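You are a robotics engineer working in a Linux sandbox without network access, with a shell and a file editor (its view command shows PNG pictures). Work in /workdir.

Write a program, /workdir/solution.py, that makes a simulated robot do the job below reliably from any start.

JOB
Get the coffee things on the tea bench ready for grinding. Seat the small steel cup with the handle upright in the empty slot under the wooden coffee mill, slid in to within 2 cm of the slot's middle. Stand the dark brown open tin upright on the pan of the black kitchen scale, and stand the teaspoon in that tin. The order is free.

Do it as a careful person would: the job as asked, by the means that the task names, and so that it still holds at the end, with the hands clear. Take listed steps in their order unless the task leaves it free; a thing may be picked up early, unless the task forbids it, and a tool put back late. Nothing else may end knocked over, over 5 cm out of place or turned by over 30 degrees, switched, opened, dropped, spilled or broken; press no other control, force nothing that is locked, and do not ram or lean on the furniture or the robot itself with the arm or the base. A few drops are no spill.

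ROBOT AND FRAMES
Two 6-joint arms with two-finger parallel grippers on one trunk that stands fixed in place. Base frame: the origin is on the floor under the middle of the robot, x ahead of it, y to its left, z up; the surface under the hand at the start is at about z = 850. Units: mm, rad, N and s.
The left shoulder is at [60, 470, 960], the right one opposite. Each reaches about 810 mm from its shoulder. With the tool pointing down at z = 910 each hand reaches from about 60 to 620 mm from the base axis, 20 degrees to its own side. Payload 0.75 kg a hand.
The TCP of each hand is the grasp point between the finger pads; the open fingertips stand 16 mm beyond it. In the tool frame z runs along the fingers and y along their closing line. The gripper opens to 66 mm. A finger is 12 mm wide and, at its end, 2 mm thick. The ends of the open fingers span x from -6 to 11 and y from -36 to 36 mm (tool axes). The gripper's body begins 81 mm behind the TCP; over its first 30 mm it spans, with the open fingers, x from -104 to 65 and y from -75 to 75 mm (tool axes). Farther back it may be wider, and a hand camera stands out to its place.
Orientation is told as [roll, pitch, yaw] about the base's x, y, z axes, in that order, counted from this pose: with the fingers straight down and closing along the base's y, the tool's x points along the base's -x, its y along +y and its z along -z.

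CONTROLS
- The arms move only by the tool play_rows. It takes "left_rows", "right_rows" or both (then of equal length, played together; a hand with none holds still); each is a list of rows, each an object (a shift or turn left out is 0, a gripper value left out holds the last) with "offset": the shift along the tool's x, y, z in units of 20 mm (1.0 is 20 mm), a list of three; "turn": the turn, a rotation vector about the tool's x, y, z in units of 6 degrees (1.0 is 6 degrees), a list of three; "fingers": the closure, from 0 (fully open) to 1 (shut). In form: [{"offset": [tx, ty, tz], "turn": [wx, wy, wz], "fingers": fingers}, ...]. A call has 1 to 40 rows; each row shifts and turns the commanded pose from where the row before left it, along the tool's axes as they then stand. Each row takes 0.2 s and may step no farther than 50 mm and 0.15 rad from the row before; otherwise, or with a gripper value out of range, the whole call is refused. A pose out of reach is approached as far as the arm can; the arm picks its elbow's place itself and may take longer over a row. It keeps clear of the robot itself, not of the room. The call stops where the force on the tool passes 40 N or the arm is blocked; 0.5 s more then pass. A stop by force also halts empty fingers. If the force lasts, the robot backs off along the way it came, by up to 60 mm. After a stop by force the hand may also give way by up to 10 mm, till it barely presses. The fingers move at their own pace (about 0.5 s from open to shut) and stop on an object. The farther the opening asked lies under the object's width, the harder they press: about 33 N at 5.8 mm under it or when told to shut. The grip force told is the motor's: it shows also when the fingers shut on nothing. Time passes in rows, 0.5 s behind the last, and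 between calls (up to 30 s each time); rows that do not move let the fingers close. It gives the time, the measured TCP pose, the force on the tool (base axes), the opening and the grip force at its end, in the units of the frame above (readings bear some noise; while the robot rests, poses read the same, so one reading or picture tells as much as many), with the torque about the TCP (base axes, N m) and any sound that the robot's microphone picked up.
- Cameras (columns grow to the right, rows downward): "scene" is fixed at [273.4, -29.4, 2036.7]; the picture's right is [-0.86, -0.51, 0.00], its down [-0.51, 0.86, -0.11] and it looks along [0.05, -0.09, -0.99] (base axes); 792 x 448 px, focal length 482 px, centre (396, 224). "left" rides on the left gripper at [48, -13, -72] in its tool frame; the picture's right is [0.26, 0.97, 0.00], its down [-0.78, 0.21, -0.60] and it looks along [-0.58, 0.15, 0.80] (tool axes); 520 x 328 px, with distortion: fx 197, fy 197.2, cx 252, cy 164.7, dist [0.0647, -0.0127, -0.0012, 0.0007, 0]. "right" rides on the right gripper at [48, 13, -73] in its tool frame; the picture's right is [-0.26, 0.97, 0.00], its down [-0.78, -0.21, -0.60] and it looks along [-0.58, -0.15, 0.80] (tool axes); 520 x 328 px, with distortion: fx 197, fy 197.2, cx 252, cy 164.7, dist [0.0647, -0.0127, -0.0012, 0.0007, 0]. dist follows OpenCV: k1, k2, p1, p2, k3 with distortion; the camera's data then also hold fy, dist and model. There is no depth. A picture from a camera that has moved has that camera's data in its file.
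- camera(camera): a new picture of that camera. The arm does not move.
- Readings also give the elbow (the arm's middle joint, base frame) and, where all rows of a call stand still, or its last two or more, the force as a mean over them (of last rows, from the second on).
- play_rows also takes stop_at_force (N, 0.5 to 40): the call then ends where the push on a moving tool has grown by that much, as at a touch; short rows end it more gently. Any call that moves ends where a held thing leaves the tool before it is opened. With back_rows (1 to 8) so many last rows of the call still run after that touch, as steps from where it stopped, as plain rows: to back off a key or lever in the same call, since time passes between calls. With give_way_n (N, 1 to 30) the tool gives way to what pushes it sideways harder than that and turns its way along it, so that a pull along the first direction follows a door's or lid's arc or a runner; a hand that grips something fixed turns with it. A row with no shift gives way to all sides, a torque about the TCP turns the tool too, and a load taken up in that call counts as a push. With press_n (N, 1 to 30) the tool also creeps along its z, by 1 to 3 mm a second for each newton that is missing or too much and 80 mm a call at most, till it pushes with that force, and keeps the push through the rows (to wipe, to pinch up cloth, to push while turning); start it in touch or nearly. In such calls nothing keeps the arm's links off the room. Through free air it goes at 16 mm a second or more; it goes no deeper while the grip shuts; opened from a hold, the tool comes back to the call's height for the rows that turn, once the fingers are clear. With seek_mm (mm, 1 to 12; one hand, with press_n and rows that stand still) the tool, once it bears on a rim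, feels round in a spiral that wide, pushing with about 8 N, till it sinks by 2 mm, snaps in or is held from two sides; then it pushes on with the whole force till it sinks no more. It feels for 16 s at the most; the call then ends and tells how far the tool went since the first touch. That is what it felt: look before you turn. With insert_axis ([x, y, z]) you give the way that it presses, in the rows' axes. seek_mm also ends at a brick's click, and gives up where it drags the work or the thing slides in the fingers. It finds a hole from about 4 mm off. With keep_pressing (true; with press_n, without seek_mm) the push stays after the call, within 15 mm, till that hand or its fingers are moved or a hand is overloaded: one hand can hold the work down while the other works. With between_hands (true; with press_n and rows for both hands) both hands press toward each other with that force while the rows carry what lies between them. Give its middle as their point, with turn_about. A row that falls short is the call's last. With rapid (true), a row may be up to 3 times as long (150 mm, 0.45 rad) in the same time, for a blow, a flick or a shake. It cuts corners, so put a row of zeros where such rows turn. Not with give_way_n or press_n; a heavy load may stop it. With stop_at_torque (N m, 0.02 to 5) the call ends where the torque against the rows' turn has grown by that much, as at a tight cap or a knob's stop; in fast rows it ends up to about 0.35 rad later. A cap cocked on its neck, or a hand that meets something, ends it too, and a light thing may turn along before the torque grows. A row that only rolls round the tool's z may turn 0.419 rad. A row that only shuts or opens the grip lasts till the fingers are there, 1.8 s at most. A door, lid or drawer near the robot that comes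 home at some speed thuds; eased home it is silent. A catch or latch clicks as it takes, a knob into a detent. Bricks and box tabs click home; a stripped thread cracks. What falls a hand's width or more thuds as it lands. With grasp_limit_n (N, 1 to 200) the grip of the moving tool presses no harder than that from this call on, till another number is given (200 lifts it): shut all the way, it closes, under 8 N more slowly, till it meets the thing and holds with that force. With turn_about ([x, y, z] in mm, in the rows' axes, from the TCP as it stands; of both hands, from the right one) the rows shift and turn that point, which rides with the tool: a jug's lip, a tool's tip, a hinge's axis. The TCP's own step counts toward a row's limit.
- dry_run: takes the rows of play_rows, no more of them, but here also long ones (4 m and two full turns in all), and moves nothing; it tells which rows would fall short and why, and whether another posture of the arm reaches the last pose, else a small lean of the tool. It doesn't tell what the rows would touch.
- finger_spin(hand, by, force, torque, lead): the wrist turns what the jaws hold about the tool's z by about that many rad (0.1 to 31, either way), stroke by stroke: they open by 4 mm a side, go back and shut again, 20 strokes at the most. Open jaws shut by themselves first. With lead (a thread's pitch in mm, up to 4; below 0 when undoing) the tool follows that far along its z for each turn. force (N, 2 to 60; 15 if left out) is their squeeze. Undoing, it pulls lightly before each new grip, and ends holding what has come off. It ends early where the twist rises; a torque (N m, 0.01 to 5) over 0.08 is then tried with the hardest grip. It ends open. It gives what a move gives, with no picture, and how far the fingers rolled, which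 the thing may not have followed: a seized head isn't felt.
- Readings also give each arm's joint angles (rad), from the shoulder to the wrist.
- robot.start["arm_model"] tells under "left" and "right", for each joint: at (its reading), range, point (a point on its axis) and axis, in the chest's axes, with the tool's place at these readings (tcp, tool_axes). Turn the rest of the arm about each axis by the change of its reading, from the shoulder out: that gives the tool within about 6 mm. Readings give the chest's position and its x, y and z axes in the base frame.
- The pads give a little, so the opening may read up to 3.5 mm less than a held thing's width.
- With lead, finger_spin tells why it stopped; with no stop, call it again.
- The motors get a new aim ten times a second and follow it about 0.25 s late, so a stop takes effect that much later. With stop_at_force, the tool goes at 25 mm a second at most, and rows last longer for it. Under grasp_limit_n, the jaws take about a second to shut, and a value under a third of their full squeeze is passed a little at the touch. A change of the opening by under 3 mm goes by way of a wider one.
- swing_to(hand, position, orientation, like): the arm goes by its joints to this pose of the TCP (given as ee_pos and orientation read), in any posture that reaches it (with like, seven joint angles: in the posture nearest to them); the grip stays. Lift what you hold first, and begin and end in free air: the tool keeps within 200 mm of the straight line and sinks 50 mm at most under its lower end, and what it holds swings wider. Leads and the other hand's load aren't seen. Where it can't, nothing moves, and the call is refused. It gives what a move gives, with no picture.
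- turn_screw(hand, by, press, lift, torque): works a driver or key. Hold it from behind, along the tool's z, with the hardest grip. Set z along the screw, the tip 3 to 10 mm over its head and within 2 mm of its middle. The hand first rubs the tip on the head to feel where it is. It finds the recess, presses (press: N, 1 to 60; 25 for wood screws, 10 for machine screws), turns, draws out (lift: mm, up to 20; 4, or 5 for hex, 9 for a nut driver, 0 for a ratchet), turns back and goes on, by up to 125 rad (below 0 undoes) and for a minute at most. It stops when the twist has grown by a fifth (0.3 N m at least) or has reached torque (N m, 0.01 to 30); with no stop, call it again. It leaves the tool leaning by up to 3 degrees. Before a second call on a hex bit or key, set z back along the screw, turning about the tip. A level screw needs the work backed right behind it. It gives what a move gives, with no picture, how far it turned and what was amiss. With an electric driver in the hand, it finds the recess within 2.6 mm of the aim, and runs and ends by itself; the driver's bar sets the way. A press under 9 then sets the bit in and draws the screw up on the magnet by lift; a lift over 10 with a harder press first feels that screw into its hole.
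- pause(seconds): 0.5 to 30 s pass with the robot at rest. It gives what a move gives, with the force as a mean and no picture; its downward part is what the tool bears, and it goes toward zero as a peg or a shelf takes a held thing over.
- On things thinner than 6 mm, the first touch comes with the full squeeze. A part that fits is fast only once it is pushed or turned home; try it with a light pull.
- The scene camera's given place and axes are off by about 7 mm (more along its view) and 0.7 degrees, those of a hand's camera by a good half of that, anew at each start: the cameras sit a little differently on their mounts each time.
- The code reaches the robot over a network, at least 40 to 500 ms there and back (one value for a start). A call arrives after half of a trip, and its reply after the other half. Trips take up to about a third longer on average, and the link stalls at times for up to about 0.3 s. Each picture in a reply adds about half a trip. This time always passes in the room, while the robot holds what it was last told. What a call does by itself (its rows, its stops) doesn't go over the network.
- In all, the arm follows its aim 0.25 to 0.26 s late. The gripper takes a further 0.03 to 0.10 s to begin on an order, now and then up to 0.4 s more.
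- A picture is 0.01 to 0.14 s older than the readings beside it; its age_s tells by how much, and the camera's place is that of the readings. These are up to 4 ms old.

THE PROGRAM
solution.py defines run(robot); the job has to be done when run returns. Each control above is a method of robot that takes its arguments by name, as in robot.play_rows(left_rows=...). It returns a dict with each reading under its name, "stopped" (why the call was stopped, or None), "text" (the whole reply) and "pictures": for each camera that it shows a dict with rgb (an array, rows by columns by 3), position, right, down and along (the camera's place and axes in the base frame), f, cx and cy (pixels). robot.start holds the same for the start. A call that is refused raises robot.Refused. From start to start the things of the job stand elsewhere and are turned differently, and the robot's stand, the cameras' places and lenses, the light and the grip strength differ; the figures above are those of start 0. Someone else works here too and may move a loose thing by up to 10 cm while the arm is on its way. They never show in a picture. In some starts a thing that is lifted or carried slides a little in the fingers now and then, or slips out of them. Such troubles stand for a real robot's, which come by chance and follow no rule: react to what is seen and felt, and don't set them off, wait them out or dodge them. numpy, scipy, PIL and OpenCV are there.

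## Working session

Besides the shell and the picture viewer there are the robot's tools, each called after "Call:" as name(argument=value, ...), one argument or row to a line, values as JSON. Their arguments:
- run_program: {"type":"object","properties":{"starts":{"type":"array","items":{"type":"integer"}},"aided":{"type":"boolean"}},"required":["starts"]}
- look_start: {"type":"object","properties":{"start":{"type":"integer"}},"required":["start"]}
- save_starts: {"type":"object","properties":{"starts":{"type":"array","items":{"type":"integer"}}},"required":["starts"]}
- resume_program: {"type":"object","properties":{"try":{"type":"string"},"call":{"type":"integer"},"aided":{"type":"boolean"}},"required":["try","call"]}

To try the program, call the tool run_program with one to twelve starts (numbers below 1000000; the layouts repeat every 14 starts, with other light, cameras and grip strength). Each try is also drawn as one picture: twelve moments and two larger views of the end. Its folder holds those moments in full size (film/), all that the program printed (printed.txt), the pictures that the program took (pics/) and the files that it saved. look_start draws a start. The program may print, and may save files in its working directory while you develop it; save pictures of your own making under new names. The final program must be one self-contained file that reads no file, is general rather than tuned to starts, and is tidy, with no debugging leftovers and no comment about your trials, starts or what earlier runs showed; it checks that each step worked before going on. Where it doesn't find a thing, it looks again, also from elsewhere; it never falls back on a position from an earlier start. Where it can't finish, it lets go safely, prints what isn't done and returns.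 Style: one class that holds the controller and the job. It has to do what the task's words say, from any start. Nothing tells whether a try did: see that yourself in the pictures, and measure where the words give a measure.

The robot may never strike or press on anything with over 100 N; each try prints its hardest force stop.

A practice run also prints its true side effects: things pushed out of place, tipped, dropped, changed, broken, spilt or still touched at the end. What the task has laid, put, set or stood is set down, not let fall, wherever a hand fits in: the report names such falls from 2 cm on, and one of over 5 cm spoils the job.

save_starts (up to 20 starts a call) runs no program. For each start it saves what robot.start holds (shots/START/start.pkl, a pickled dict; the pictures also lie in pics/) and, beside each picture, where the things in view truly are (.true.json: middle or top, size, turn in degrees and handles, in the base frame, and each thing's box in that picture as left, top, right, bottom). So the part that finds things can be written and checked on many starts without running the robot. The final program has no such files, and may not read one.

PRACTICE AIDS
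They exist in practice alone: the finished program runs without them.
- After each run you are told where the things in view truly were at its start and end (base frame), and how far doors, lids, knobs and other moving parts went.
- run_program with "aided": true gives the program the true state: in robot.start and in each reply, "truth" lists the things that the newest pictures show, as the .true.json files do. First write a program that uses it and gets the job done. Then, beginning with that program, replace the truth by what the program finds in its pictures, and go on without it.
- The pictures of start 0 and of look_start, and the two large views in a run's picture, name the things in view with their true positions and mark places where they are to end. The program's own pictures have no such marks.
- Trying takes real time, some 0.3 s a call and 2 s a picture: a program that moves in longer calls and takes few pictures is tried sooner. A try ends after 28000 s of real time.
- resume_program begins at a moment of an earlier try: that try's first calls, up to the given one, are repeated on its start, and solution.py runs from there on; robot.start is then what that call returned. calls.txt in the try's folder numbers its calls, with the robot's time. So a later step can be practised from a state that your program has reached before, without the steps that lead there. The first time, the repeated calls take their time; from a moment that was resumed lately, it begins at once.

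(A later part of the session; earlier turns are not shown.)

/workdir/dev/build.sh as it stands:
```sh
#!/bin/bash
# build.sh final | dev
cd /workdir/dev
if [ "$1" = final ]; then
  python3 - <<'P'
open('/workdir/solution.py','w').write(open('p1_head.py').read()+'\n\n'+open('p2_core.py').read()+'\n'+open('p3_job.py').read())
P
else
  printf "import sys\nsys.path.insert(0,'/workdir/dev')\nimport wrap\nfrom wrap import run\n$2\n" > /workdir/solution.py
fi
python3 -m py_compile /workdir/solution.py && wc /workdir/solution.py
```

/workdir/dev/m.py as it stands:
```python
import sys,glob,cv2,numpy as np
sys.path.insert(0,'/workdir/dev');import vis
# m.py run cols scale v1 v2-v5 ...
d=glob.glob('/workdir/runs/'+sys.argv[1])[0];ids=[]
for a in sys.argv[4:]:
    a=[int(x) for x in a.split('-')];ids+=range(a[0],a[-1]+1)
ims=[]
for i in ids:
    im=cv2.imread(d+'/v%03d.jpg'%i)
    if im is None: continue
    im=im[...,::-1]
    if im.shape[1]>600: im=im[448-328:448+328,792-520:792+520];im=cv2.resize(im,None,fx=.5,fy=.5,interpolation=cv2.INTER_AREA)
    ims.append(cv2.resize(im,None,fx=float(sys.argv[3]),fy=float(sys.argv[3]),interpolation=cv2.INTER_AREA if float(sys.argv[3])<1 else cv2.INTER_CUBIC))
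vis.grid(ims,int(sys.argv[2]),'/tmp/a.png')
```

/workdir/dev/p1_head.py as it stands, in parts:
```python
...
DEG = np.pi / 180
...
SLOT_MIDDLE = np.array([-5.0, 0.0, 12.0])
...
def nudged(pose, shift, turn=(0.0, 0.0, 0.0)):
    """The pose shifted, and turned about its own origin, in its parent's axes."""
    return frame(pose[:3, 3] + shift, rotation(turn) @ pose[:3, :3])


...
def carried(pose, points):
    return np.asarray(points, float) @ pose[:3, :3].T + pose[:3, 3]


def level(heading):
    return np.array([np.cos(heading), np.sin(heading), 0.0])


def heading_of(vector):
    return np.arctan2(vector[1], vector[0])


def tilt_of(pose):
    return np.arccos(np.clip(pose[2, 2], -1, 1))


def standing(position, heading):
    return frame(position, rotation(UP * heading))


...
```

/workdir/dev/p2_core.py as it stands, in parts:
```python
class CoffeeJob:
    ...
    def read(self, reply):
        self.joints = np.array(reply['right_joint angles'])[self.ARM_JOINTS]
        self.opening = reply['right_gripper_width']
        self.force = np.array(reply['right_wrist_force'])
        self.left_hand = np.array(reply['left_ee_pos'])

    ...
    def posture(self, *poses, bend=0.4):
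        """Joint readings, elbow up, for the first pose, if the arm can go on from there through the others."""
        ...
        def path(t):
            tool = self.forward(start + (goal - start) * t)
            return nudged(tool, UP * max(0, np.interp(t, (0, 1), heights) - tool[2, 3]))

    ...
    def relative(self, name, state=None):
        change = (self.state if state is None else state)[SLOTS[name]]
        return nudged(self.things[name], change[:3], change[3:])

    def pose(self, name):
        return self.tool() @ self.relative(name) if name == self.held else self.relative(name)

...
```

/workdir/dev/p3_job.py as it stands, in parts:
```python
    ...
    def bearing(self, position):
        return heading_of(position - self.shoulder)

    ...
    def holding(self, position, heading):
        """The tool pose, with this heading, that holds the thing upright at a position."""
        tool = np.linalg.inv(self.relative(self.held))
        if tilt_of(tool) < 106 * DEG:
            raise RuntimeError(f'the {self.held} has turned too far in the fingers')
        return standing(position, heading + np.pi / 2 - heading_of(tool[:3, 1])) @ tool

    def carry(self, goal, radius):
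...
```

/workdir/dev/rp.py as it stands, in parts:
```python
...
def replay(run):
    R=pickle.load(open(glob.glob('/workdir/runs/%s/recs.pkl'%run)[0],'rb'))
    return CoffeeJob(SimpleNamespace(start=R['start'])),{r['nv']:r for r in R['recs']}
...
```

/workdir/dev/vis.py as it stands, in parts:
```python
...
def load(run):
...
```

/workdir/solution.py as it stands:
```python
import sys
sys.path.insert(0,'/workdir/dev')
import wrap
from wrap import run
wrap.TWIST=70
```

```bash
cd /workdir/dev; ./build.sh dev; cat /workdir/solution.py; cat truthend.py; cat lib.py | head -30; ls /workdir/runs | tail -20
```

```text
 5  9 79 /workdir/solution.py
import sys
sys.path.insert(0,'/workdir/dev')
import wrap
from wrap import run

# the true end state from the last pictures that show each thing
from rp import *
def ends(run):
    j,R=replay(run);T={}
    for nv,r in R.items():
        for t in r['truth'] or []: T[t['name']]=t
    if 'coffee mill crank' not in T: return 'no truth'
    mill=np.array(T['coffee mill crank']['pivot']);c=T['grounds cup'];tin=T['ground coffee tin'];sp=T['teaspoon'];pan=np.array(T['kitchen scale pan']['top'])
    return 'cup %s z%d t%d tin %s z%d t%d spoon %s z%d t%d'%(np.int32(np.add(c['centre'],[10,0,0])-mill+[5,0,0])[:2],c['foot_top_z'][0],c['tilt'],np.int32(tin['centre']-pan)[:2],tin['foot_top_z'][0],tin['tilt'],np.int32(np.subtract(sp['centre'],tin['centre']))[:2],sp['centre'][2],sp['tilt'])
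import sys,time,glob,pickle,os
sys.path.insert(0,'/workdir/dev')
_src=''.join(open('/workdir/dev/'+f).read()+'\n' for f in('p1_head.py','p2_core.py','p3_job.py') if os.path.exists('/workdir/dev/'+f))
exec(compile(_src,'sol','exec'))
import vis
from ex import truth
np.set_printoptions(linewidth=200,suppress=True,precision=2)
SH=sorted(int(f.split('/')[3]) for f in glob.glob('/workdir/shots/*/start.pkl'))
def truths(st):
    pan=np.array(truth(st,'kitchen scale pan')['top'])
    return dict(scale=pan-[18,0,18],mill=pan+[-223,390,-18],tin=np.array(truth(st,'ground coffee tin')['centre']),cup=np.add(truth(st,'grounds cup')['centre'],[10,0,0]),spoon=np.array(truth(st,'teaspoon')['centre']))
def canvas(v,sc=2,gam=0.7):
    return cv2.resize(np.uint8(255*(v.rgb/255)**gam),None,fx=sc,fy=sc,interpolation=cv2.INTER_CUBIC)
def overlay(j,v,name,state,img,sc=2,col=(0,255,0)):
    seen=j.visible_edges(v,name,state)
    if seen is None: return None
    for p in seen.pixels: cv2.circle(img,tuple(np.int32(((p+0.5)*sc-0.5)*16)),16,col,-1,cv2.LINE_AA,4)
    return seen.pixels.mean(0)
016_start28
016_start29
019_start25
020_start25
021_start200
022_start4
023_start4
023_start7
024_start1
025_start147
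025_start30
025_start31
025_start33
025_start34
025_start36
025_start37
025_start38
025_start40
025_start41
026_start38
```

Call:
run_program(
  starts=[201],
  aided=true,
)

```text
start 201: the program ran to its end; ended at 362 s after 249 calls; force stops 0; side effects: none; picture: runs/027_start201/film.png
truly, at the start (base frame, mm): grounds cup middle [357.0, -87.0, 878.0], turned -90.0 degrees; coffee mill cup bay top [455.0, 70.0, 862.0], turned -90.0 degrees; ground coffee tin middle [469.0, -382.0, 892.0], turned 85.0 degrees; kitchen scale pan top [683.0, -320.0, 868.0], turned -90.0 degrees; teaspoon middle [354.0, -211.0, 852.0], turned 5.0 degrees; kitchen scale tare button middle [579.0, -375.0, 869.0], slid to -0.0 (shut 0.0, open 2.0); guest cup middle [625.0, 470.0, 882.0], turned -90.0 degrees; tea cup middle [610.0, 310.0, 889.0], turned -90.0 degrees; guest cup middle [625.0, 610.0, 882.0], turned -90.0 degrees; serving tray middle [685.0, 540.0, 859.0], turned -90.0 degrees; kitchen scale middle [665.0, -320.0, 859.0], turned -90.0 degrees; tea cup middle [710.0, 310.0, 889.0], turned -90.0 degrees; wooden saucer middle [735.0, 470.0, 863.0], turned -90.0 degrees; matcha bowl middle [630.0, 170.0, 885.0], turned -90.0 degrees; wooden saucer middle [735.0, 610.0, 863.0], turned -90.0 degrees
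truly, at the end (base frame, mm): grounds cup middle [448.0, 71.0, 890.0], turned -89.0 degrees; coffee mill cup bay top [455.0, 70.0, 862.0], turned -90.0 degrees; ground coffee tin middle [677.0, -326.0, 910.0], turned 84.0 degrees; teaspoon middle [697.0, -321.0, 930.0], turned -168.0 degrees; coffee mill crank middle [460.0, 8.0, 1036.0], turned to 0.0 degrees (shut 0.0, open 360.0); guest cup middle [625.0, 470.0, 882.0], turned -90.0 degrees; coffee mill middle [460.0, 70.0, 927.0], turned -90.0 degrees; tea cup middle [610.0, 310.0, 889.0], turned -90.0 degrees; guest cup middle [625.0, 610.0, 882.0], turned -90.0 degrees; serving tray middle [685.0, 540.0, 859.0], turned -90.0 degrees; tea cup middle [710.0, 310.0, 889.0], turned -90.0 degrees; wooden saucer middle [735.0, 470.0, 863.0], turned -90.0 degrees; bamboo whisk middle [610.0, 55.0, 903.0], turned -90.0 degrees; wooden saucer middle [735.0, 610.0, 863.0], turned -90.0 degrees; matcha bowl middle [630.0, 170.0, 885.0], turned -90.0 degrees
truly, parts that move: kitchen scale tare button slides from 0 (shut) to 2 (open) mm: -0 at the start, -0 to -0 on the way, -0 at the end; coffee mill crank turns from 0 (shut) to 360 (open) degrees: -0 at the start, -0 to -0 on the way, 0 at the end; kettle switch turns from 0 (shut) to 14 (open) degrees: 0 at the start, 0 to 0 on the way, 0 at the end; kettle lid turns from 0 (shut) to 82 (open) degrees: -0 at the start, -0 to -0 on the way, -0 at the end; tea chest top drawer slides from 0 (shut) to 416 (open) mm: 0 at the start, 0 to 0 on the way, 0 at the end
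With the tin, a pose is out of reach.
With the cup, the cup is not where it was.
The coffee things are ready.
```

```bash
cd /workdir/dev; python3 rep.py '027*' | cut -c1-700; grep -n -B14 -A8 'recover' /workdir/runs/027_start201/dev.txt | cut -c1-190 | head -90
```

```text
027_start201 w3.5 | v9:tinH q0.59 OK d23.8 | RECOVER | td17.8/25>17.8/18 | w5.1 | td3.3/5>4.3/-7 | v22:cup q0.37 no d13.3 | RECOVER | w18.9 | td0.7/6>-0.6/4 | td-6.6/12>-6.8/8 | w8.3 | td12.5/6>11.6/-2 | Fmax 31@81 | q4 0.0
    end cup [3 1] z862 t0 tin [-6 -6] z868 t0 spoon [20  5] z930 t67
    low tin 0.63@6 scale 0.69@6 tinH 0.58@7 mill 0.73@32 cup 0.64@46 cupH 0.77@35 spoon 0.74@38 spoonH 0.53@42
28-16   see scale  q 0.69 OK slack 2 moved 2.7 at [679 -328 850] hd 0 tilt 0.2 dq [-0.4 0.9 -1.0 1.3 -0.1 -0.2] [0.69]
29-17 fingers 0 -> 3.5 grip 32.7
30-18 == deliver_tin
31-20 go [481 -415 967] calls 2 err [1.3 1.5 1.3] [0.2 -0.0 -0.1] F [5 1 -6] w 3.5 t 35 q45 [0.06 0.63]
32-21 PIC v7 right
33-21   see tin held q 0.58 OK slack 10 moved 6.6 at [479 -375 894] hd 2 tilt 6.9 dq [-0.4 0.9 -1.0 1.3 -0.1 -0.2] [0.51 0.58]
34-21 == carry
35-23 go [508 -380 968] calls 2 err [0.5 0.9 -0.1] [-0.2 -0.0 -0.2] F [-13 -4 -2] w 3.5 t 38 q45 [-0.06 0.69]
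36-24 go [533 -348 967] calls 1 err [-0.6 -1.7 -0.7] [0.3 -0.0 0.0] F [-14 -6 -4] w 3.5 t 39 q45 [-0.12 0.76]
37-25 PIC v8 right
38-25   see tin held q 0.66 OK slack 10 moved 0.3 at [522 -320 887] hd 8 tilt 0.2 dq [-0.4 0.9 -1.0 1.3 -0.1 -0.2] [0.66 0.67]
39-26 go [699 -357 965] calls 1 err [1.6 4.6 1.4] [-0.1 0.1 0.2] F [-29 -5 -6] w 3.2 t 43 q45 [-0.11 1.20]
40-27 PIC v9 right
41-27   see tin held q 0.59 OK slack 10 moved 23.8 at [708 -327 869] hd -0 tilt 8.9 dq [-0.4 0.9 -1.0 1.3 -0.1 -0.2] [0.23 0.59]
42:27 == recover tin
43-27 == put_back
44-31 go [533 -348 967] calls 3 err [-0.9 0.3 -1.5] [-0.0 0.2 0.2] F [14 3 -3] w 2.6 t 50 q45 [-0.13 0.77]
45-32 go [508 -380 968] calls 1 err [0.7 2.3 1.6] [0.3 -0.4 0.0] F [15 4 0] w 2.6 t 52 q45 [-0.04 0.68]
46-33 go [481 -415 967] calls 1 err [-0.1 -1.5 2.7] [0.1 -0.0 0.2] F [14 3 0] w 2.6 t 54 q45 [0.07 0.64]
47-37 go [482 -415 941] calls 4 err [4.2 -0.8 7.0] [0.1 -1.0 0.1] F [2 -3 17] w 2.6 t 58 q45 [0.09 0.55]
48-39 touch_down 17.8/25 17.8/18
49-39 == let_go
50-40 fingers 36 -> 35.5 grip 0.0
--
106-91 PIC v19 right
107-91   see mill  q 0.89 OK slack 2.5 moved 3.8 at [465 77 850] hd 1 tilt 0.1 dq [-0.9 0.3 -1.2 1.9 0.2 -2.5] [0.89]
108-92 go [315 75 920] calls 1 err [-0.7 -1.2 -0.3] [-0.0 0.6 -0.2] F [0 4 5] w 65.9 t 134 q45 [-1.09 1.27]
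109-93 PIC v20 right
110-93   see mill  q 0.90 OK slack 2.5 moved 0.6 at [465 77 850] hd 1 tilt 0.1 dq [-0.8 0.5 -1.3 1.7 0.3 -2.4] [0.90]
111-94 fingers 46 -> 45.8 grip 0.1
112-96 go [314 74 1125] calls 2 err [-0.8 2.7 -6.8] [-0.7 -0.2 -0.1] F [1 -0 -7] w 45.8 t 139 q45 [-1.09 1.44]
113-98 go [261 -83 1125] calls 1 err [-0.6 -5.7 8.2] [1.1 -0.1 -0.0] F [0 4 8] w 45.8 t 143 q45 [-0.63 1.52]
114-99 go [261 -83 977] calls 1 err [0.0 2.3 2.8] [0.2 0.0 -0.4] F [1 2 6] w 45.8 t 146 q45 [-0.70 1.15]
115-100 PIC v21 right
116-100   see cup  q 0.78 OK slack 2.5 moved 5.6 at [372 -81 850] hd -2 tilt 0.0 dq [-1.0 0.7 -0.8 1.2 -0.0 -2.4] [0.78]
117-101 go [279 -77 932] calls 1 err [1.0 -0.9 -0.8] [-0.1 0.4 0.2] F [2 3 5] w 45.8 t 148 q45 [-1.16 1.18]
118-102 PIC v22 right
119-102   see cup  q 0.37 no slack 10 moved 13.3 at [372 -81 850] hd -2 tilt 0.0 dq [-1.0 0.7 -0.8 1.2 -0.0 -2.4] [0.37 0.34]
120:102 == recover cup
121-102 == let_go
122-103 fingers 45.8 -> 45.8 grip 0.1
123-105 go [280 -78 1001] calls 2 err [-0.4 0.3 -0.0] [-0.1 -0.2 -0.2] F [1 -1 -7] w 45.8 t 153 q45 [-1.10 1.28]
124-105 == fetch_cup
125-106 go [280 -78 1125] calls 1 err [-0.8 0.8 0.0] [-0.2 -0.1 0.1] F [1 -0 -7] w 45.8 t 155 q45 [-1.03 1.48]
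126-108 PIC v23 scene
127-108   find cup True [425 -133 850] hd -0 like [0.75 0.36 0.33 0.28 0.20 0.19] q [0.74 0.41 0.40 0.45 0.34 0.33 0.30 0.30 0.32 0.38 0.34 0.26 0.24]
128-109 fingers 66.0 -> 65.9 grip 0.1
```

View /workdir/runs/027_start201/film.png

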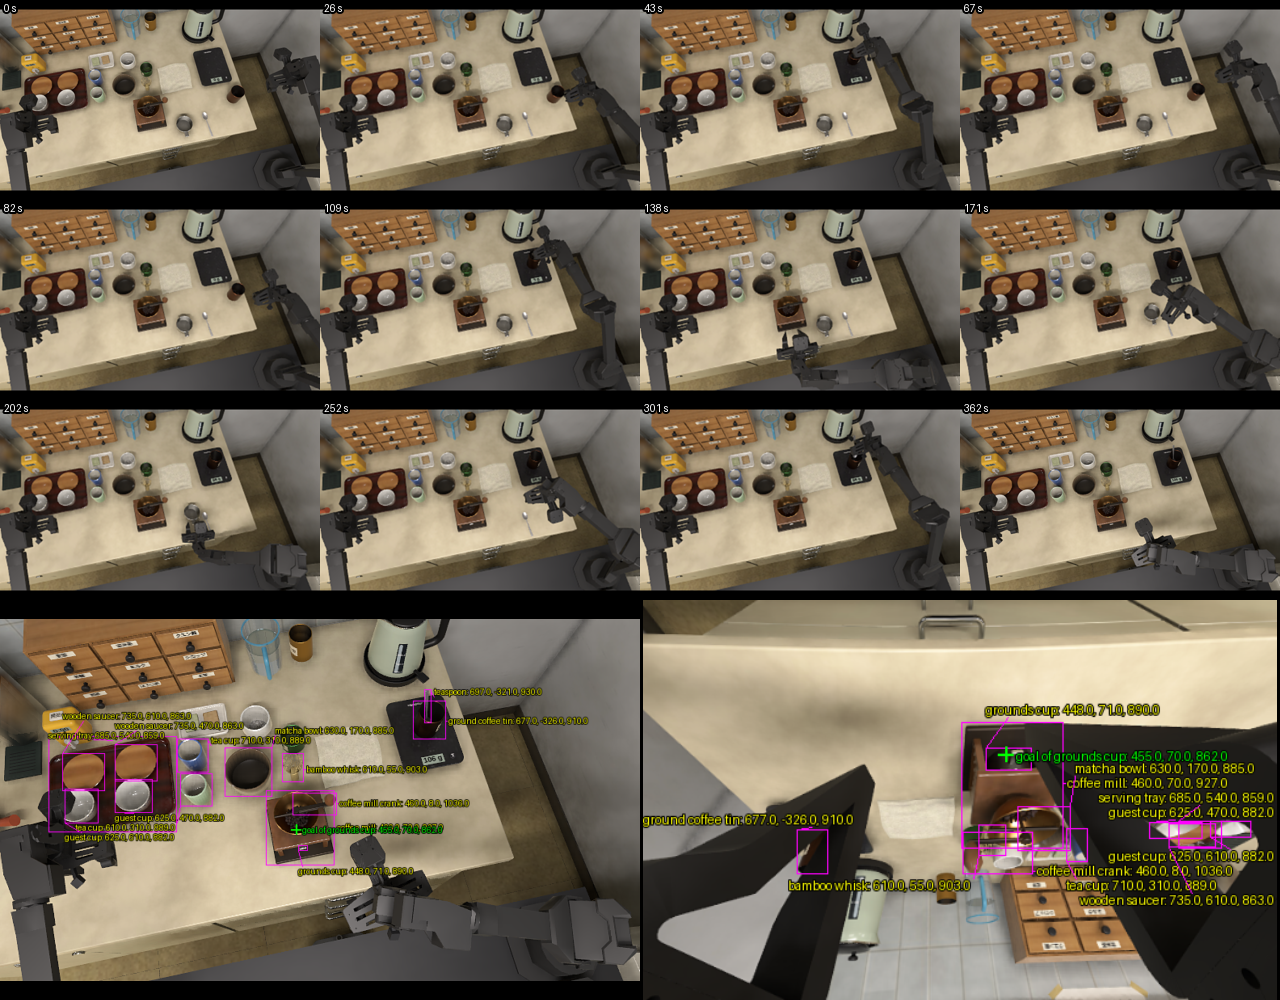

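```bash
cd /workdir/dev; python3 m.py '027*' 3 1 6-11; python3 - <<'P'
import pickle,numpy as np
d=pickle.load(open('/workdir/runs/027_start201/recs.pkl','rb'))
for r in d['recs'][4:16]:
    for t in r['truth'] or []:
        if t['name']=='ground coffee tin': print(r['nv'],t['centre'],t['tilt'],t['foot_top_z'])
P
```

```text
5 [469.0, -382.0, 892.0] 0 [850.0, 935.0]
6 [469.0, -382.0, 892.0] 0 [850.0, 935.0]
7 [470.0, -384.0, 934.0] 4 [890.0, 979.0]
8 [515.0, -327.0, 929.0] 3 [884.0, 974.0]
9 [694.0, -331.0, 916.0] 10 [866.0, 965.0]
10 [481.0, -388.0, 892.0] 0 [850.0, 935.0]
11 [481.0, -388.0, 892.0] 0 [850.0, 935.0]
12 [481.0, -388.0, 892.0] 0 [850.0, 935.0]
13 [481.0, -388.0, 892.0] 0 [850.0, 935.0]
14 [481.0, -388.0, 892.0] 0 [850.0, 935.0]
15 [482.0, -389.0, 931.0] 1 [887.0, 974.0]
16 [515.0, -328.0, 934.0] 3 [890.0, 979.0]
```

View /tmp/a.png

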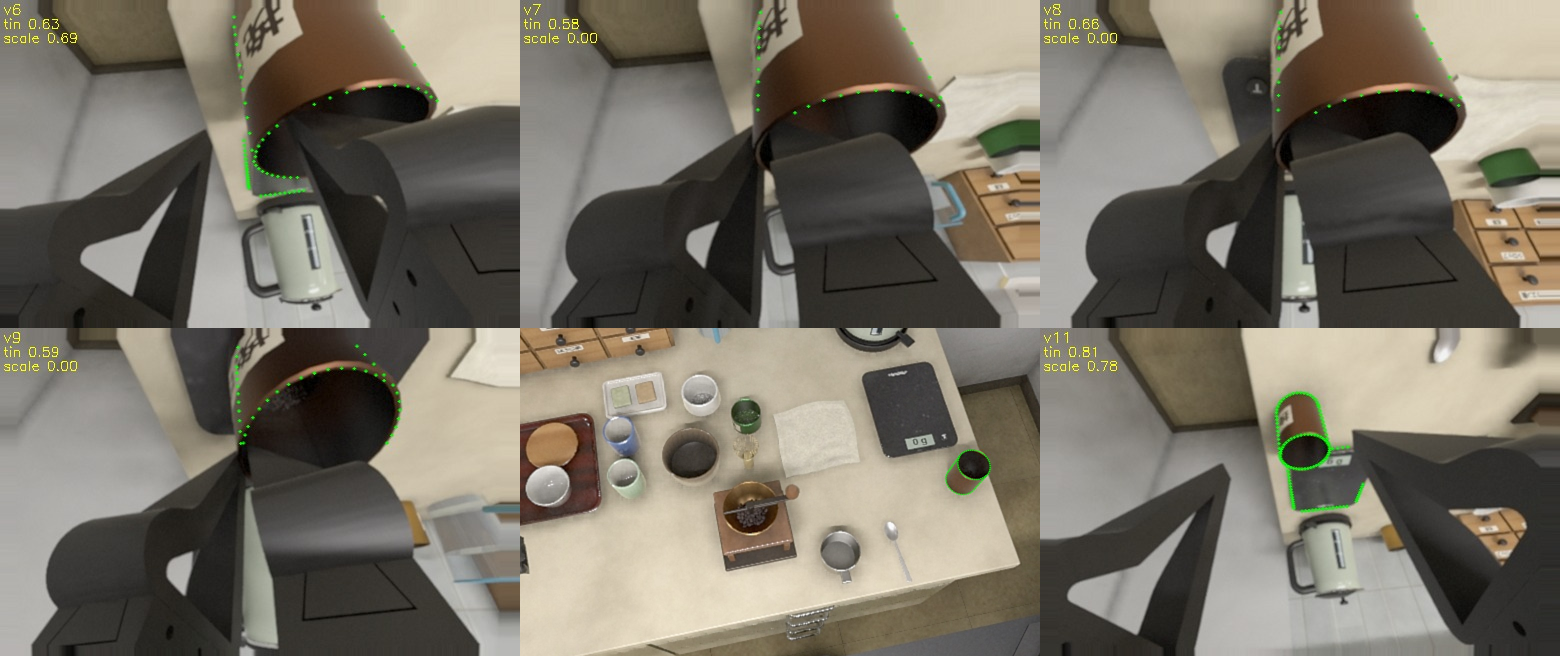

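```bash
cd /workdir/runs; for d in 0[01]*_* 02*_*; do p=$(grep -h -E '^With|^While|Not done' $d/printed.txt 2>/dev/null | cut -c1-70 | tr '\n' ' '); [ -n "$p" ] && echo "$d: $p"; done | cut -c1-400; ls | wc -l
```

```text
013_start10: With the cup, the cup has turned too far in the fingers. With the cup, the cup is not where it was. With the spoon, a move was stopped (stopped in row 2 (right hand): the 
013_start3: With the tin, the tin is not where it was. 
013_start5: With the cup, the cup is not where it was. 
016_start18: With the cup, the cup is not where it was. 
016_start25: With the cup, the mill is not where it was. While getting clear, a pose is out of reach. With the cup, the mill is not where it was. With the cup, the mill is not where it was. With the cup, the mill is not where it was. With the cup, the mill is not where it was. While getting clear, a pose is out of reach. With the cup, the mill is not where it was. With the cup, the mill is not whe
016_start27: With the cup, the cup is not where it was. 
022_start4: With the cup, the cup is nowhere to be seen. While getting clear, a move was refused (-0.0015151515151514694 is not While getting clear, a move was refused (-0.0015151515151514694 is not While getting clear, a move was refused (-0.0015151515151514694 is not While getting clear, a move was refused (-0.0015151515151514694 is not With the cup, the cup is nowhere to be seen. While getting 
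023_start7: With the cup, the hand cannot get at the cup. With the spoon, the arm fell short. 
024_start1: With the spoon, a move was stopped (stopped in row 1 (right hand): the 
025_start34: With the tin, a pose is out of reach. 
025_start37: With the cup, the cup is not where it was. 
025_start38: With the cup, a move was stopped (stopped in row 1 (right hand): the h With the cup, a move was stopped (stopped in row 2 (right hand): the h With the cup, the fingers missed the cup. With the cup, the cup is not where it was. With the cup, the cup is not where it was. With the cup, the cup is nowhere to be seen. While getting clear, a pose is out of reach. With the cup, the cup is no
026_start38: With the cup, the cup is not where it was. 
027_start201: With the tin, a pose is out of reach. With the cup, the cup is not where it was. 
57
```

```bash
cd /workdir/runs; grep -n -B12 -A12 'recover' 025_start34/dev.txt | cut -c1-170 | head -40; python3 - <<'P'
import pickle,numpy as np
d=pickle.load(open('/workdir/runs/025_start34/recs.pkl','rb'))
for r in d['recs'][4:16]:
    for t in r['truth'] or []:
        if t['name']=='ground coffee tin': print(r['nv'],t['centre'],t['tilt'],t['foot_top_z'])
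P
grep -h -E 'STOP' 025_start38/dev.txt | cut -c1-260;  grep -n -B8 -A8 'STOP' 025_start38/dev.txt | cut -c1-150 | head -60
```

```text
28-17   see scale  q 0.52 no slack 2 moved 1.3 at [682 -344 850] hd -1 tilt 0.2 dq [-1.0 0.3 0.1 -3.6 -0.3 1.5] [0.52]
29-18 fingers 0 -> 4.5 grip 33.1
30-19 == deliver_tin
31-21 go [505 -330 965] calls 2 err [0.1 1.7 0.8] [-0.1 0.1 0.4] F [8 4 -6] w 3.4 t 35 q45 [0.13 0.69]
32-22 PIC v7 right
33-22   see tin held q 0.65 OK slack 10 moved 17.2 at [508 -288 886] hd -3 tilt 12.2 dq [-1.0 0.3 0.1 -3.6 -0.3 1.5] [0.60 0.65]
34-22   see scale  q 0.70 OK slack 2 moved 2.4 at [681 -344 850] hd -2 tilt 0.2 dq [-1.0 0.3 -0.0 -3.6 -0.4 1.5] [0.70]
35-22 == carry
36-24 go [520 -344 970] calls 2 err [0.1 -0.4 1.3] [-0.0 -0.1 -0.1] F [-11 -2 -1] w 3.4 t 38 q45 [0.08 0.87]
37-25 go [534 -360 973] calls 1 err [-1.6 0.6 -2.6] [0.1 0.1 0.2] F [-16 -4 -5] w 3.2 t 39 q45 [0.04 1.03]
38-26 PIC v8 right
39-26   see tin held q 0.68 OK slack 10 moved 0.5 at [522 -328 887] hd -7 tilt 0.4 dq [-1.0 0.3 -0.0 -3.6 -0.4 1.5] [0.68 0.68]
40:26 == recover tin
41-26 == put_back
42-29 go [520 -344 970] calls 2 err [0.6 -0.2 2.5] [0.4 -0.3 -0.1] F [18 4 -0] w 3.4 t 43 q45 [0.09 0.86]
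43-30 go [505 -330 965] calls 1 err [0.8 1.7 0.8] [-0.4 0.3 0.2] F [18 4 -2] w 2.9 t 44 q45 [0.12 0.70]
44-32 go [504 -330 939] calls 2 err [-2.3 -0.1 1.0] [-0.1 -0.4 0.1] F [-11 -3 -1] w 2.9 t 46 q45 [0.14 0.60]
45-40 touch_down 11.3/5 8.9/8 8.3/10 7.2/13 6.3/13 5.6/15 6.8/15 6.4/8
46-40 == let_go
47-41 fingers 36 -> 35.6 grip 0.2
48-43 go [497 -329 997] calls 2 err [-1.5 0.7 -1.0] [-0.3 0.4 0.3] F [2 1 -7] w 35.8 t 58 q45 [0.12 0.76]
49-43 == fetch_tin
50-44 go [495 -328 1125] calls 1 err [-0.6 -0.6 5.9] [0.5 -0.8 -0.1] F [-3 -1 -9] w 35.8 t 61 q45 [0.11 1.18]
51-46 PIC v9 scene
52-46   find tin True [491 -306 850] hd -0 like [0.64 0.27 0.22 0.22] q [0.88 0.29 0.36 0.22]
5 [486.0, -281.0, 892.0] 0 [850.0, 935.0]
6 [486.0, -281.0, 892.0] 0 [850.0, 935.0]
7 [491.0, -279.0, 931.0] 11 [881.0, 981.0]
8 [515.0, -314.0, 933.0] 4 [888.0, 979.0]
9 [482.0, -288.0, 892.0] 0 [850.0, 935.0]
10 [482.0, -288.0, 892.0] 0 [850.0, 935.0]
11 [482.0, -288.0, 892.0] 0 [850.0, 935.0]
12 [482.0, -288.0, 892.0] 0 [850.0, 935.0]
13 [482.0, -288.0, 892.0] 0 [850.0, 935.0]
14 [484.0, -285.0, 934.0] 7 [888.0, 980.0]
15 [515.0, -308.0, 932.0] 1 [889.0, 975.0]
16 [683.0, -316.0, 925.0] 3 [880.0, 970.0]
78 STOP stopped in row 1 (right hand): the held thing left the tool; the commanded pose is now the measured one [-0 -2 -1]
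116 STOP stopped in row 2 (right hand): the held thing left the tool; the commanded pose is now the measured one [0 -1 -6]
78-72 PIC v16 right
79-72   see cup  q 0.72 OK slack 2.5 moved 1.5 at [335 -71 850] hd -1 tilt 0.1 dq [-0.2 -0.1 0.5 -3.6 0.1 1.4] [0.72]
80-73 fingers 0 -> 18.9 grip 33.1
81-74 == deliver_cup
82-76 go [281 -69 920] calls 2 err [-0.4 0.6 1.3] [0.4 0.2 -0.1] F [1 8 -6] w 0.0 t 114 q45 [-1.10 1.15]
83-77 PIC v17 right
84-77   see cup held q 0.61 OK slack 10 moved 9.7 at [328 -69 880] hd -4 tilt 7.6 dq [-0.2 -0.1 0.5 -3.6 0.1 1.4] [0.55 0.61]
85-77 == carry
86:78 STOP stopped in row 1 (right hand): the held thing left the tool; the commanded pose is now the measured one [-0 -2 -1]
87-78 go [234 -36 915] calls 1 err [47.0 -32.1 6.3] [1.9 3.2 -0.4] F [-0 -2 -1] w 0.0 t 116 q45 [-1.10 1.15]
88-78 == recover cup
89-78 == put_back
90-79 == let_go
91-80 fingers 36 -> 35.9 grip 0.2
92-82 go [281 -68 992] calls 2 err [-0.1 -1.4 -0.2] [0.0 0.0 -0.2] F [0 0 -9] w 35.9 t 122 q45 [-1.02 1.24]
93-82 == fetch_cup
94-83 go [281 -69 1125] calls 1 err [0.3 0.2 -0.5] [0.2 -0.2 -0.1] F [0 2 -7] w 35.9 t 124 q45 [-0.94 1.45]
--
116-109 PIC v24 right
117-109   see cup  q 0.76 OK slack 2.5 moved 1.3 at [332 -69 850] hd -2 tilt 0.1 dq [-0.1 0.0 0.3 -3.4 0.5 1.6] [0.76]
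118-110 fingers 0 -> 18.9 grip 32.9
119-111 == deliver_cup
120-113 go [278 -68 918] calls 2 err [0.2 -0.5 -1.4] [-0.4 0.0 0.2] F [1 0 -10] w 18.9 t 178 q45 [-1.10 1.17]
121-114 PIC v25 right
122-114   see cup held q 0.87 OK slack 2.5 moved 1.3 at [331 -70 873] hd -2 tilt 1.7 dq [-0.1 0.0 0.3 -3.4 0.5 1.6] [0.87]
123-114 == carry
124:116 STOP stopped in row 2 (right hand): the held thing left the tool; the commanded pose is now the measured one [0 -1 -6]
125-116 go [233 -37 918] calls 2 err [1.4 1.6 10.8] [1.2 -0.5 -0.3] F [0 -1 -6] w 0.0 t 181 q45 [-1.02 1.26]
126-116 == recover cup
127-116 == put_back
128-117 == let_go
129-118 fingers 36 -> 35.9 grip 0.1
130-119 go [234 -35 999] calls 1 err [0.1 -1.5 -6.2] [-0.5 -0.1 -0.1] F [1 2 -9] w 35.9 t 186 q45 [-0.98 1.36]
131-119 == fetch_cup
132-120 go [235 -37 1125] calls 1 err [-0.2 1.3 -1.1] [-0.3 0.1 0.0] F [1 2 -6] w 35.9 t 189 q45 [-0.94 1.57]
```

```bash
cd /workdir/dev; python3 - <<'P'
s=open('p3_job.py').read()
old='''        """The tool pose, with this heading, that holds the thing upright at a position."""
        tool = np.linalg.inv(self.relative(self.held))
        if tilt_of(tool) < 106 * DEG:
            raise RuntimeError(f'the {self.held} has turned too far in the fingers')
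        return standing(position, heading + np.pi / 2 - heading_of(tool[:3, 1])) @ tool
'''
new='''        """The tool pose, with this heading, that holds the thing at a position, as upright as the reach allows."""
        tool = np.linalg.inv(self.relative(self.held))
        if tilt_of(tool) < 106 * DEG and self.held == 'cup':
            raise RuntimeError('the cup has turned too far in the fingers')
        upright = standing(position, heading + np.pi / 2 - heading_of(tool[:3, 1]))
        poses = [nudged(upright, UP * TIN_RADIUS * lean, np.cross(level(heading), UP) * lean) @ tool
                 for lean in np.radians([0, 4, 8, 12, 16, 20])]
        return next((pose for pose in poses if self.posture(pose, bend=0.3) is not None), poses[0])
'''
assert old in s
open('p3_job.py','w').write(s.replace(old,new))
P
cat rp.py; cat > t27.py <<'P'
# leans that holding() picks over the pan, for each logged held-tin state
from rp import *
for d in sorted(glob.glob('/workdir/runs/02[3-9]*')):
    j,R=replay(os.path.basename(d));o=[]
    for nv,r in R.items():
        for f in r['fits']:
            if f['name']=='tin' and f['held']=='tin':
                j.things=dict(f['things']);j.state=f['post'].copy();j.held='tin';j.joints=r['joints']
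                spot=carried(j.pose('scale'),PAN_MIDDLE+[-6,0,18]);P=j.holding(spot,j.bearing(spot));q=j.posture(P,bend=0.3)
                o.append('%d:%.0f/%.0f/%s'%(nv,np.degrees(tilt_of(P@j.relative('tin'))),180-np.degrees(tilt_of(P)),'%.2f'%q[2] if q is not None else None))
    print(os.path.basename(d),*o)
P
OMP_NUM_THREADS=1 python3 t27.py
```

```text
from lib import *
def replay(run):
    R=pickle.load(open(glob.glob('/workdir/runs/%s/recs.pkl'%run)[0],'rb'))
    return CoffeeJob(SimpleNamespace(start=R['start'])),{r['nv']:r for r in R['recs']}
def restore(j,r,f):
    j.joints=r['joints'];j.opening=r['opening'];j.things=dict(f['things']);j.held=f['held'];j.state=f['state'].copy();j.spread=f['spread'].copy()
    v=j.take(r['camera'],{'pictures':{r['camera']:r['pic']},'right_joint angles':np.insert(r['joints'],2,0),'right_gripper_width':r['opening'],'right_wrist_force':[0,0,0]});j.state=f['state'].copy();j.spread=f['spread'].copy();return v
def refit(j,v,f,slacks=None):
    keep=j.fit;box=[]
    j.fit=lambda *a:(box.append(keep(*a)),box[-1])[1]
    j.observe(v,f['name'],9,*(slacks or f.get('slacks') or [f['slack']]));j.fit=keep;return max(box,key=lambda b:b[0])
if __name__=='__main__':
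    ims=[];sc=float(sys.argv[2])
    for a in sys.argv[3:]:
        run,nv,k,*box=a.split(':');j,R=replay(run);r=R[int(nv)];f=r['fits'][int(k)];v=restore(j,r,f)
        q,state,_=refit(j,v,f);img=canvas(v,sc);c=overlay(j,v,f['name'],state,img,sc);print(a,f['name'],'old %.2f new %.2f'%(f['q'],q))
        w,h=(np.array(eval(box[0])) if box else np.array([220,170]))*sc/2;c=np.array([260,100]) if c is None else c
        x,y=int(max(0,c[0]*sc-w)),int(max(0,c[1]*sc-h));ims.append(img[y:y+int(2*h),x:x+int(2*w)])
    vis.grid(ims,int(sys.argv[1]),'/tmp/a.png')
023_start4 9:0/26/1.10 10:0/25/1.08 11:0/25/1.08
023_start7 9:0/27/0.77 10:0/27/0.79 11:0/27/0.80
024_start1 7:0/32/0.85 8:0/31/0.81 9:0/31/0.83
025_start147 7:0/30/0.84 8:0/30/0.82 9:0/30/0.78
025_start30 7:0/27/1.06 8:0/23/0.96 9:0/25/1.03
025_start31 7:0/29/1.20 8:0/28/1.17 9:0/25/1.13
025_start33 7:0/29/0.77 8:0/29/0.75 9:0/28/0.74
025_start34 7:4/21/0.40 8:4/21/0.44 14:0/30/0.87 15:0/27/0.72 16:0/27/0.75
025_start36 7:0/32/0.94 8:0/26/0.59 9:0/26/0.61
025_start37 7:0/30/0.91 8:0/29/0.85 9:0/28/0.83
025_start38 7:0/30/1.26 8:0/30/1.25 9:0/30/1.24
025_start40 7:0/32/1.04 8:0/31/1.01 9:0/31/1.05
025_start41 7:0/28/0.76 8:0/28/0.75 9:0/28/0.72
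026_start38 7:0/33/1.30 8:0/30/1.24 9:0/31/1.27
027_start201 7:0/27/0.70 8:0/27/0.70 9:4/23/0.48 15:0/27/0.71 16:0/27/0.70 17:0/27/0.78
```

```bash
cd /workdir/dev; python3 - <<'P'
s=open('p3_job.py').read()
s=s.replace("""        if tilt_of(tool) < 106 * DEG and self.held == 'cup':
            raise RuntimeError('the cup has turned too far in the fingers')""","""        if tilt_of(tool) < 106 * DEG:
            raise RuntimeError(f'the {self.held} has turned too far in the fingers')""")
s=s.replace("self.posture(pose, bend=0.3) is not None), poses[0])","self.posture(pose, bend=0.5) is not None), poses[0])")
open('p3_job.py','w').write(s)
P
OMP_NUM_THREADS=1 python3 t27.py | grep -E 'start34|start201|start36'
cat > t28.py <<'P'
# leans that holding() picks for the cup
from rp import *
for d in sorted(glob.glob('/workdir/runs/02[3-9]*')):
    j,R=replay(os.path.basename(d));o=set()
    for nv,r in R.items():
        for f in r['fits']:
            if f['name']=='cup' and f['held']=='cup':
                j.things=dict(f['things']);j.state=f['post'].copy();j.held='cup';j.joints=r['joints'];mill=j.pose('mill')
                for back in (120,60,0):
                    P=j.holding(carried(mill,SLOT_MIDDLE+[-back,0,10]),heading_of(mill[:3,0]));o.add((round(np.degrees(tilt_of(P@j.relative('cup')))),j.posture(P,bend=0.5) is not None))
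    print(os.path.basename(d),o,end='; ')
P
OMP_NUM_THREADS=1 python3 t28.py; ./build.sh dev
```

```text
025_start34 7:8/25/0.74 8:8/25/0.75 14:0/30/0.87 15:0/27/0.72 16:0/27/0.75
025_start36 7:0/32/0.94 8:0/26/0.59 9:0/26/0.61
027_start201 7:0/27/0.70 8:0/27/0.70 9:8/27/0.79 15:0/27/0.71 16:0/27/0.70 17:0/27/0.78
023_start4 {(0, True)}; 023_start7 {(0, True)}; 024_start1 {(0, True)}; 025_start147 {(0, True)}; 025_start30 {(0, True)}; 025_start31 {(0, True)}; 025_start33 {(0, True)}; 025_start34 {(0, True)}; 025_start36 {(0, True)}; 025_start37 {(0, True)}; 025_start38 {(0, True)}; 025_start40 {(0, True)}; 025_start41 {(0, True)}; 026_start38 {(0, True)}; 027_start201 {(0, True)};  5  9 79 /workdir/solution.py
```

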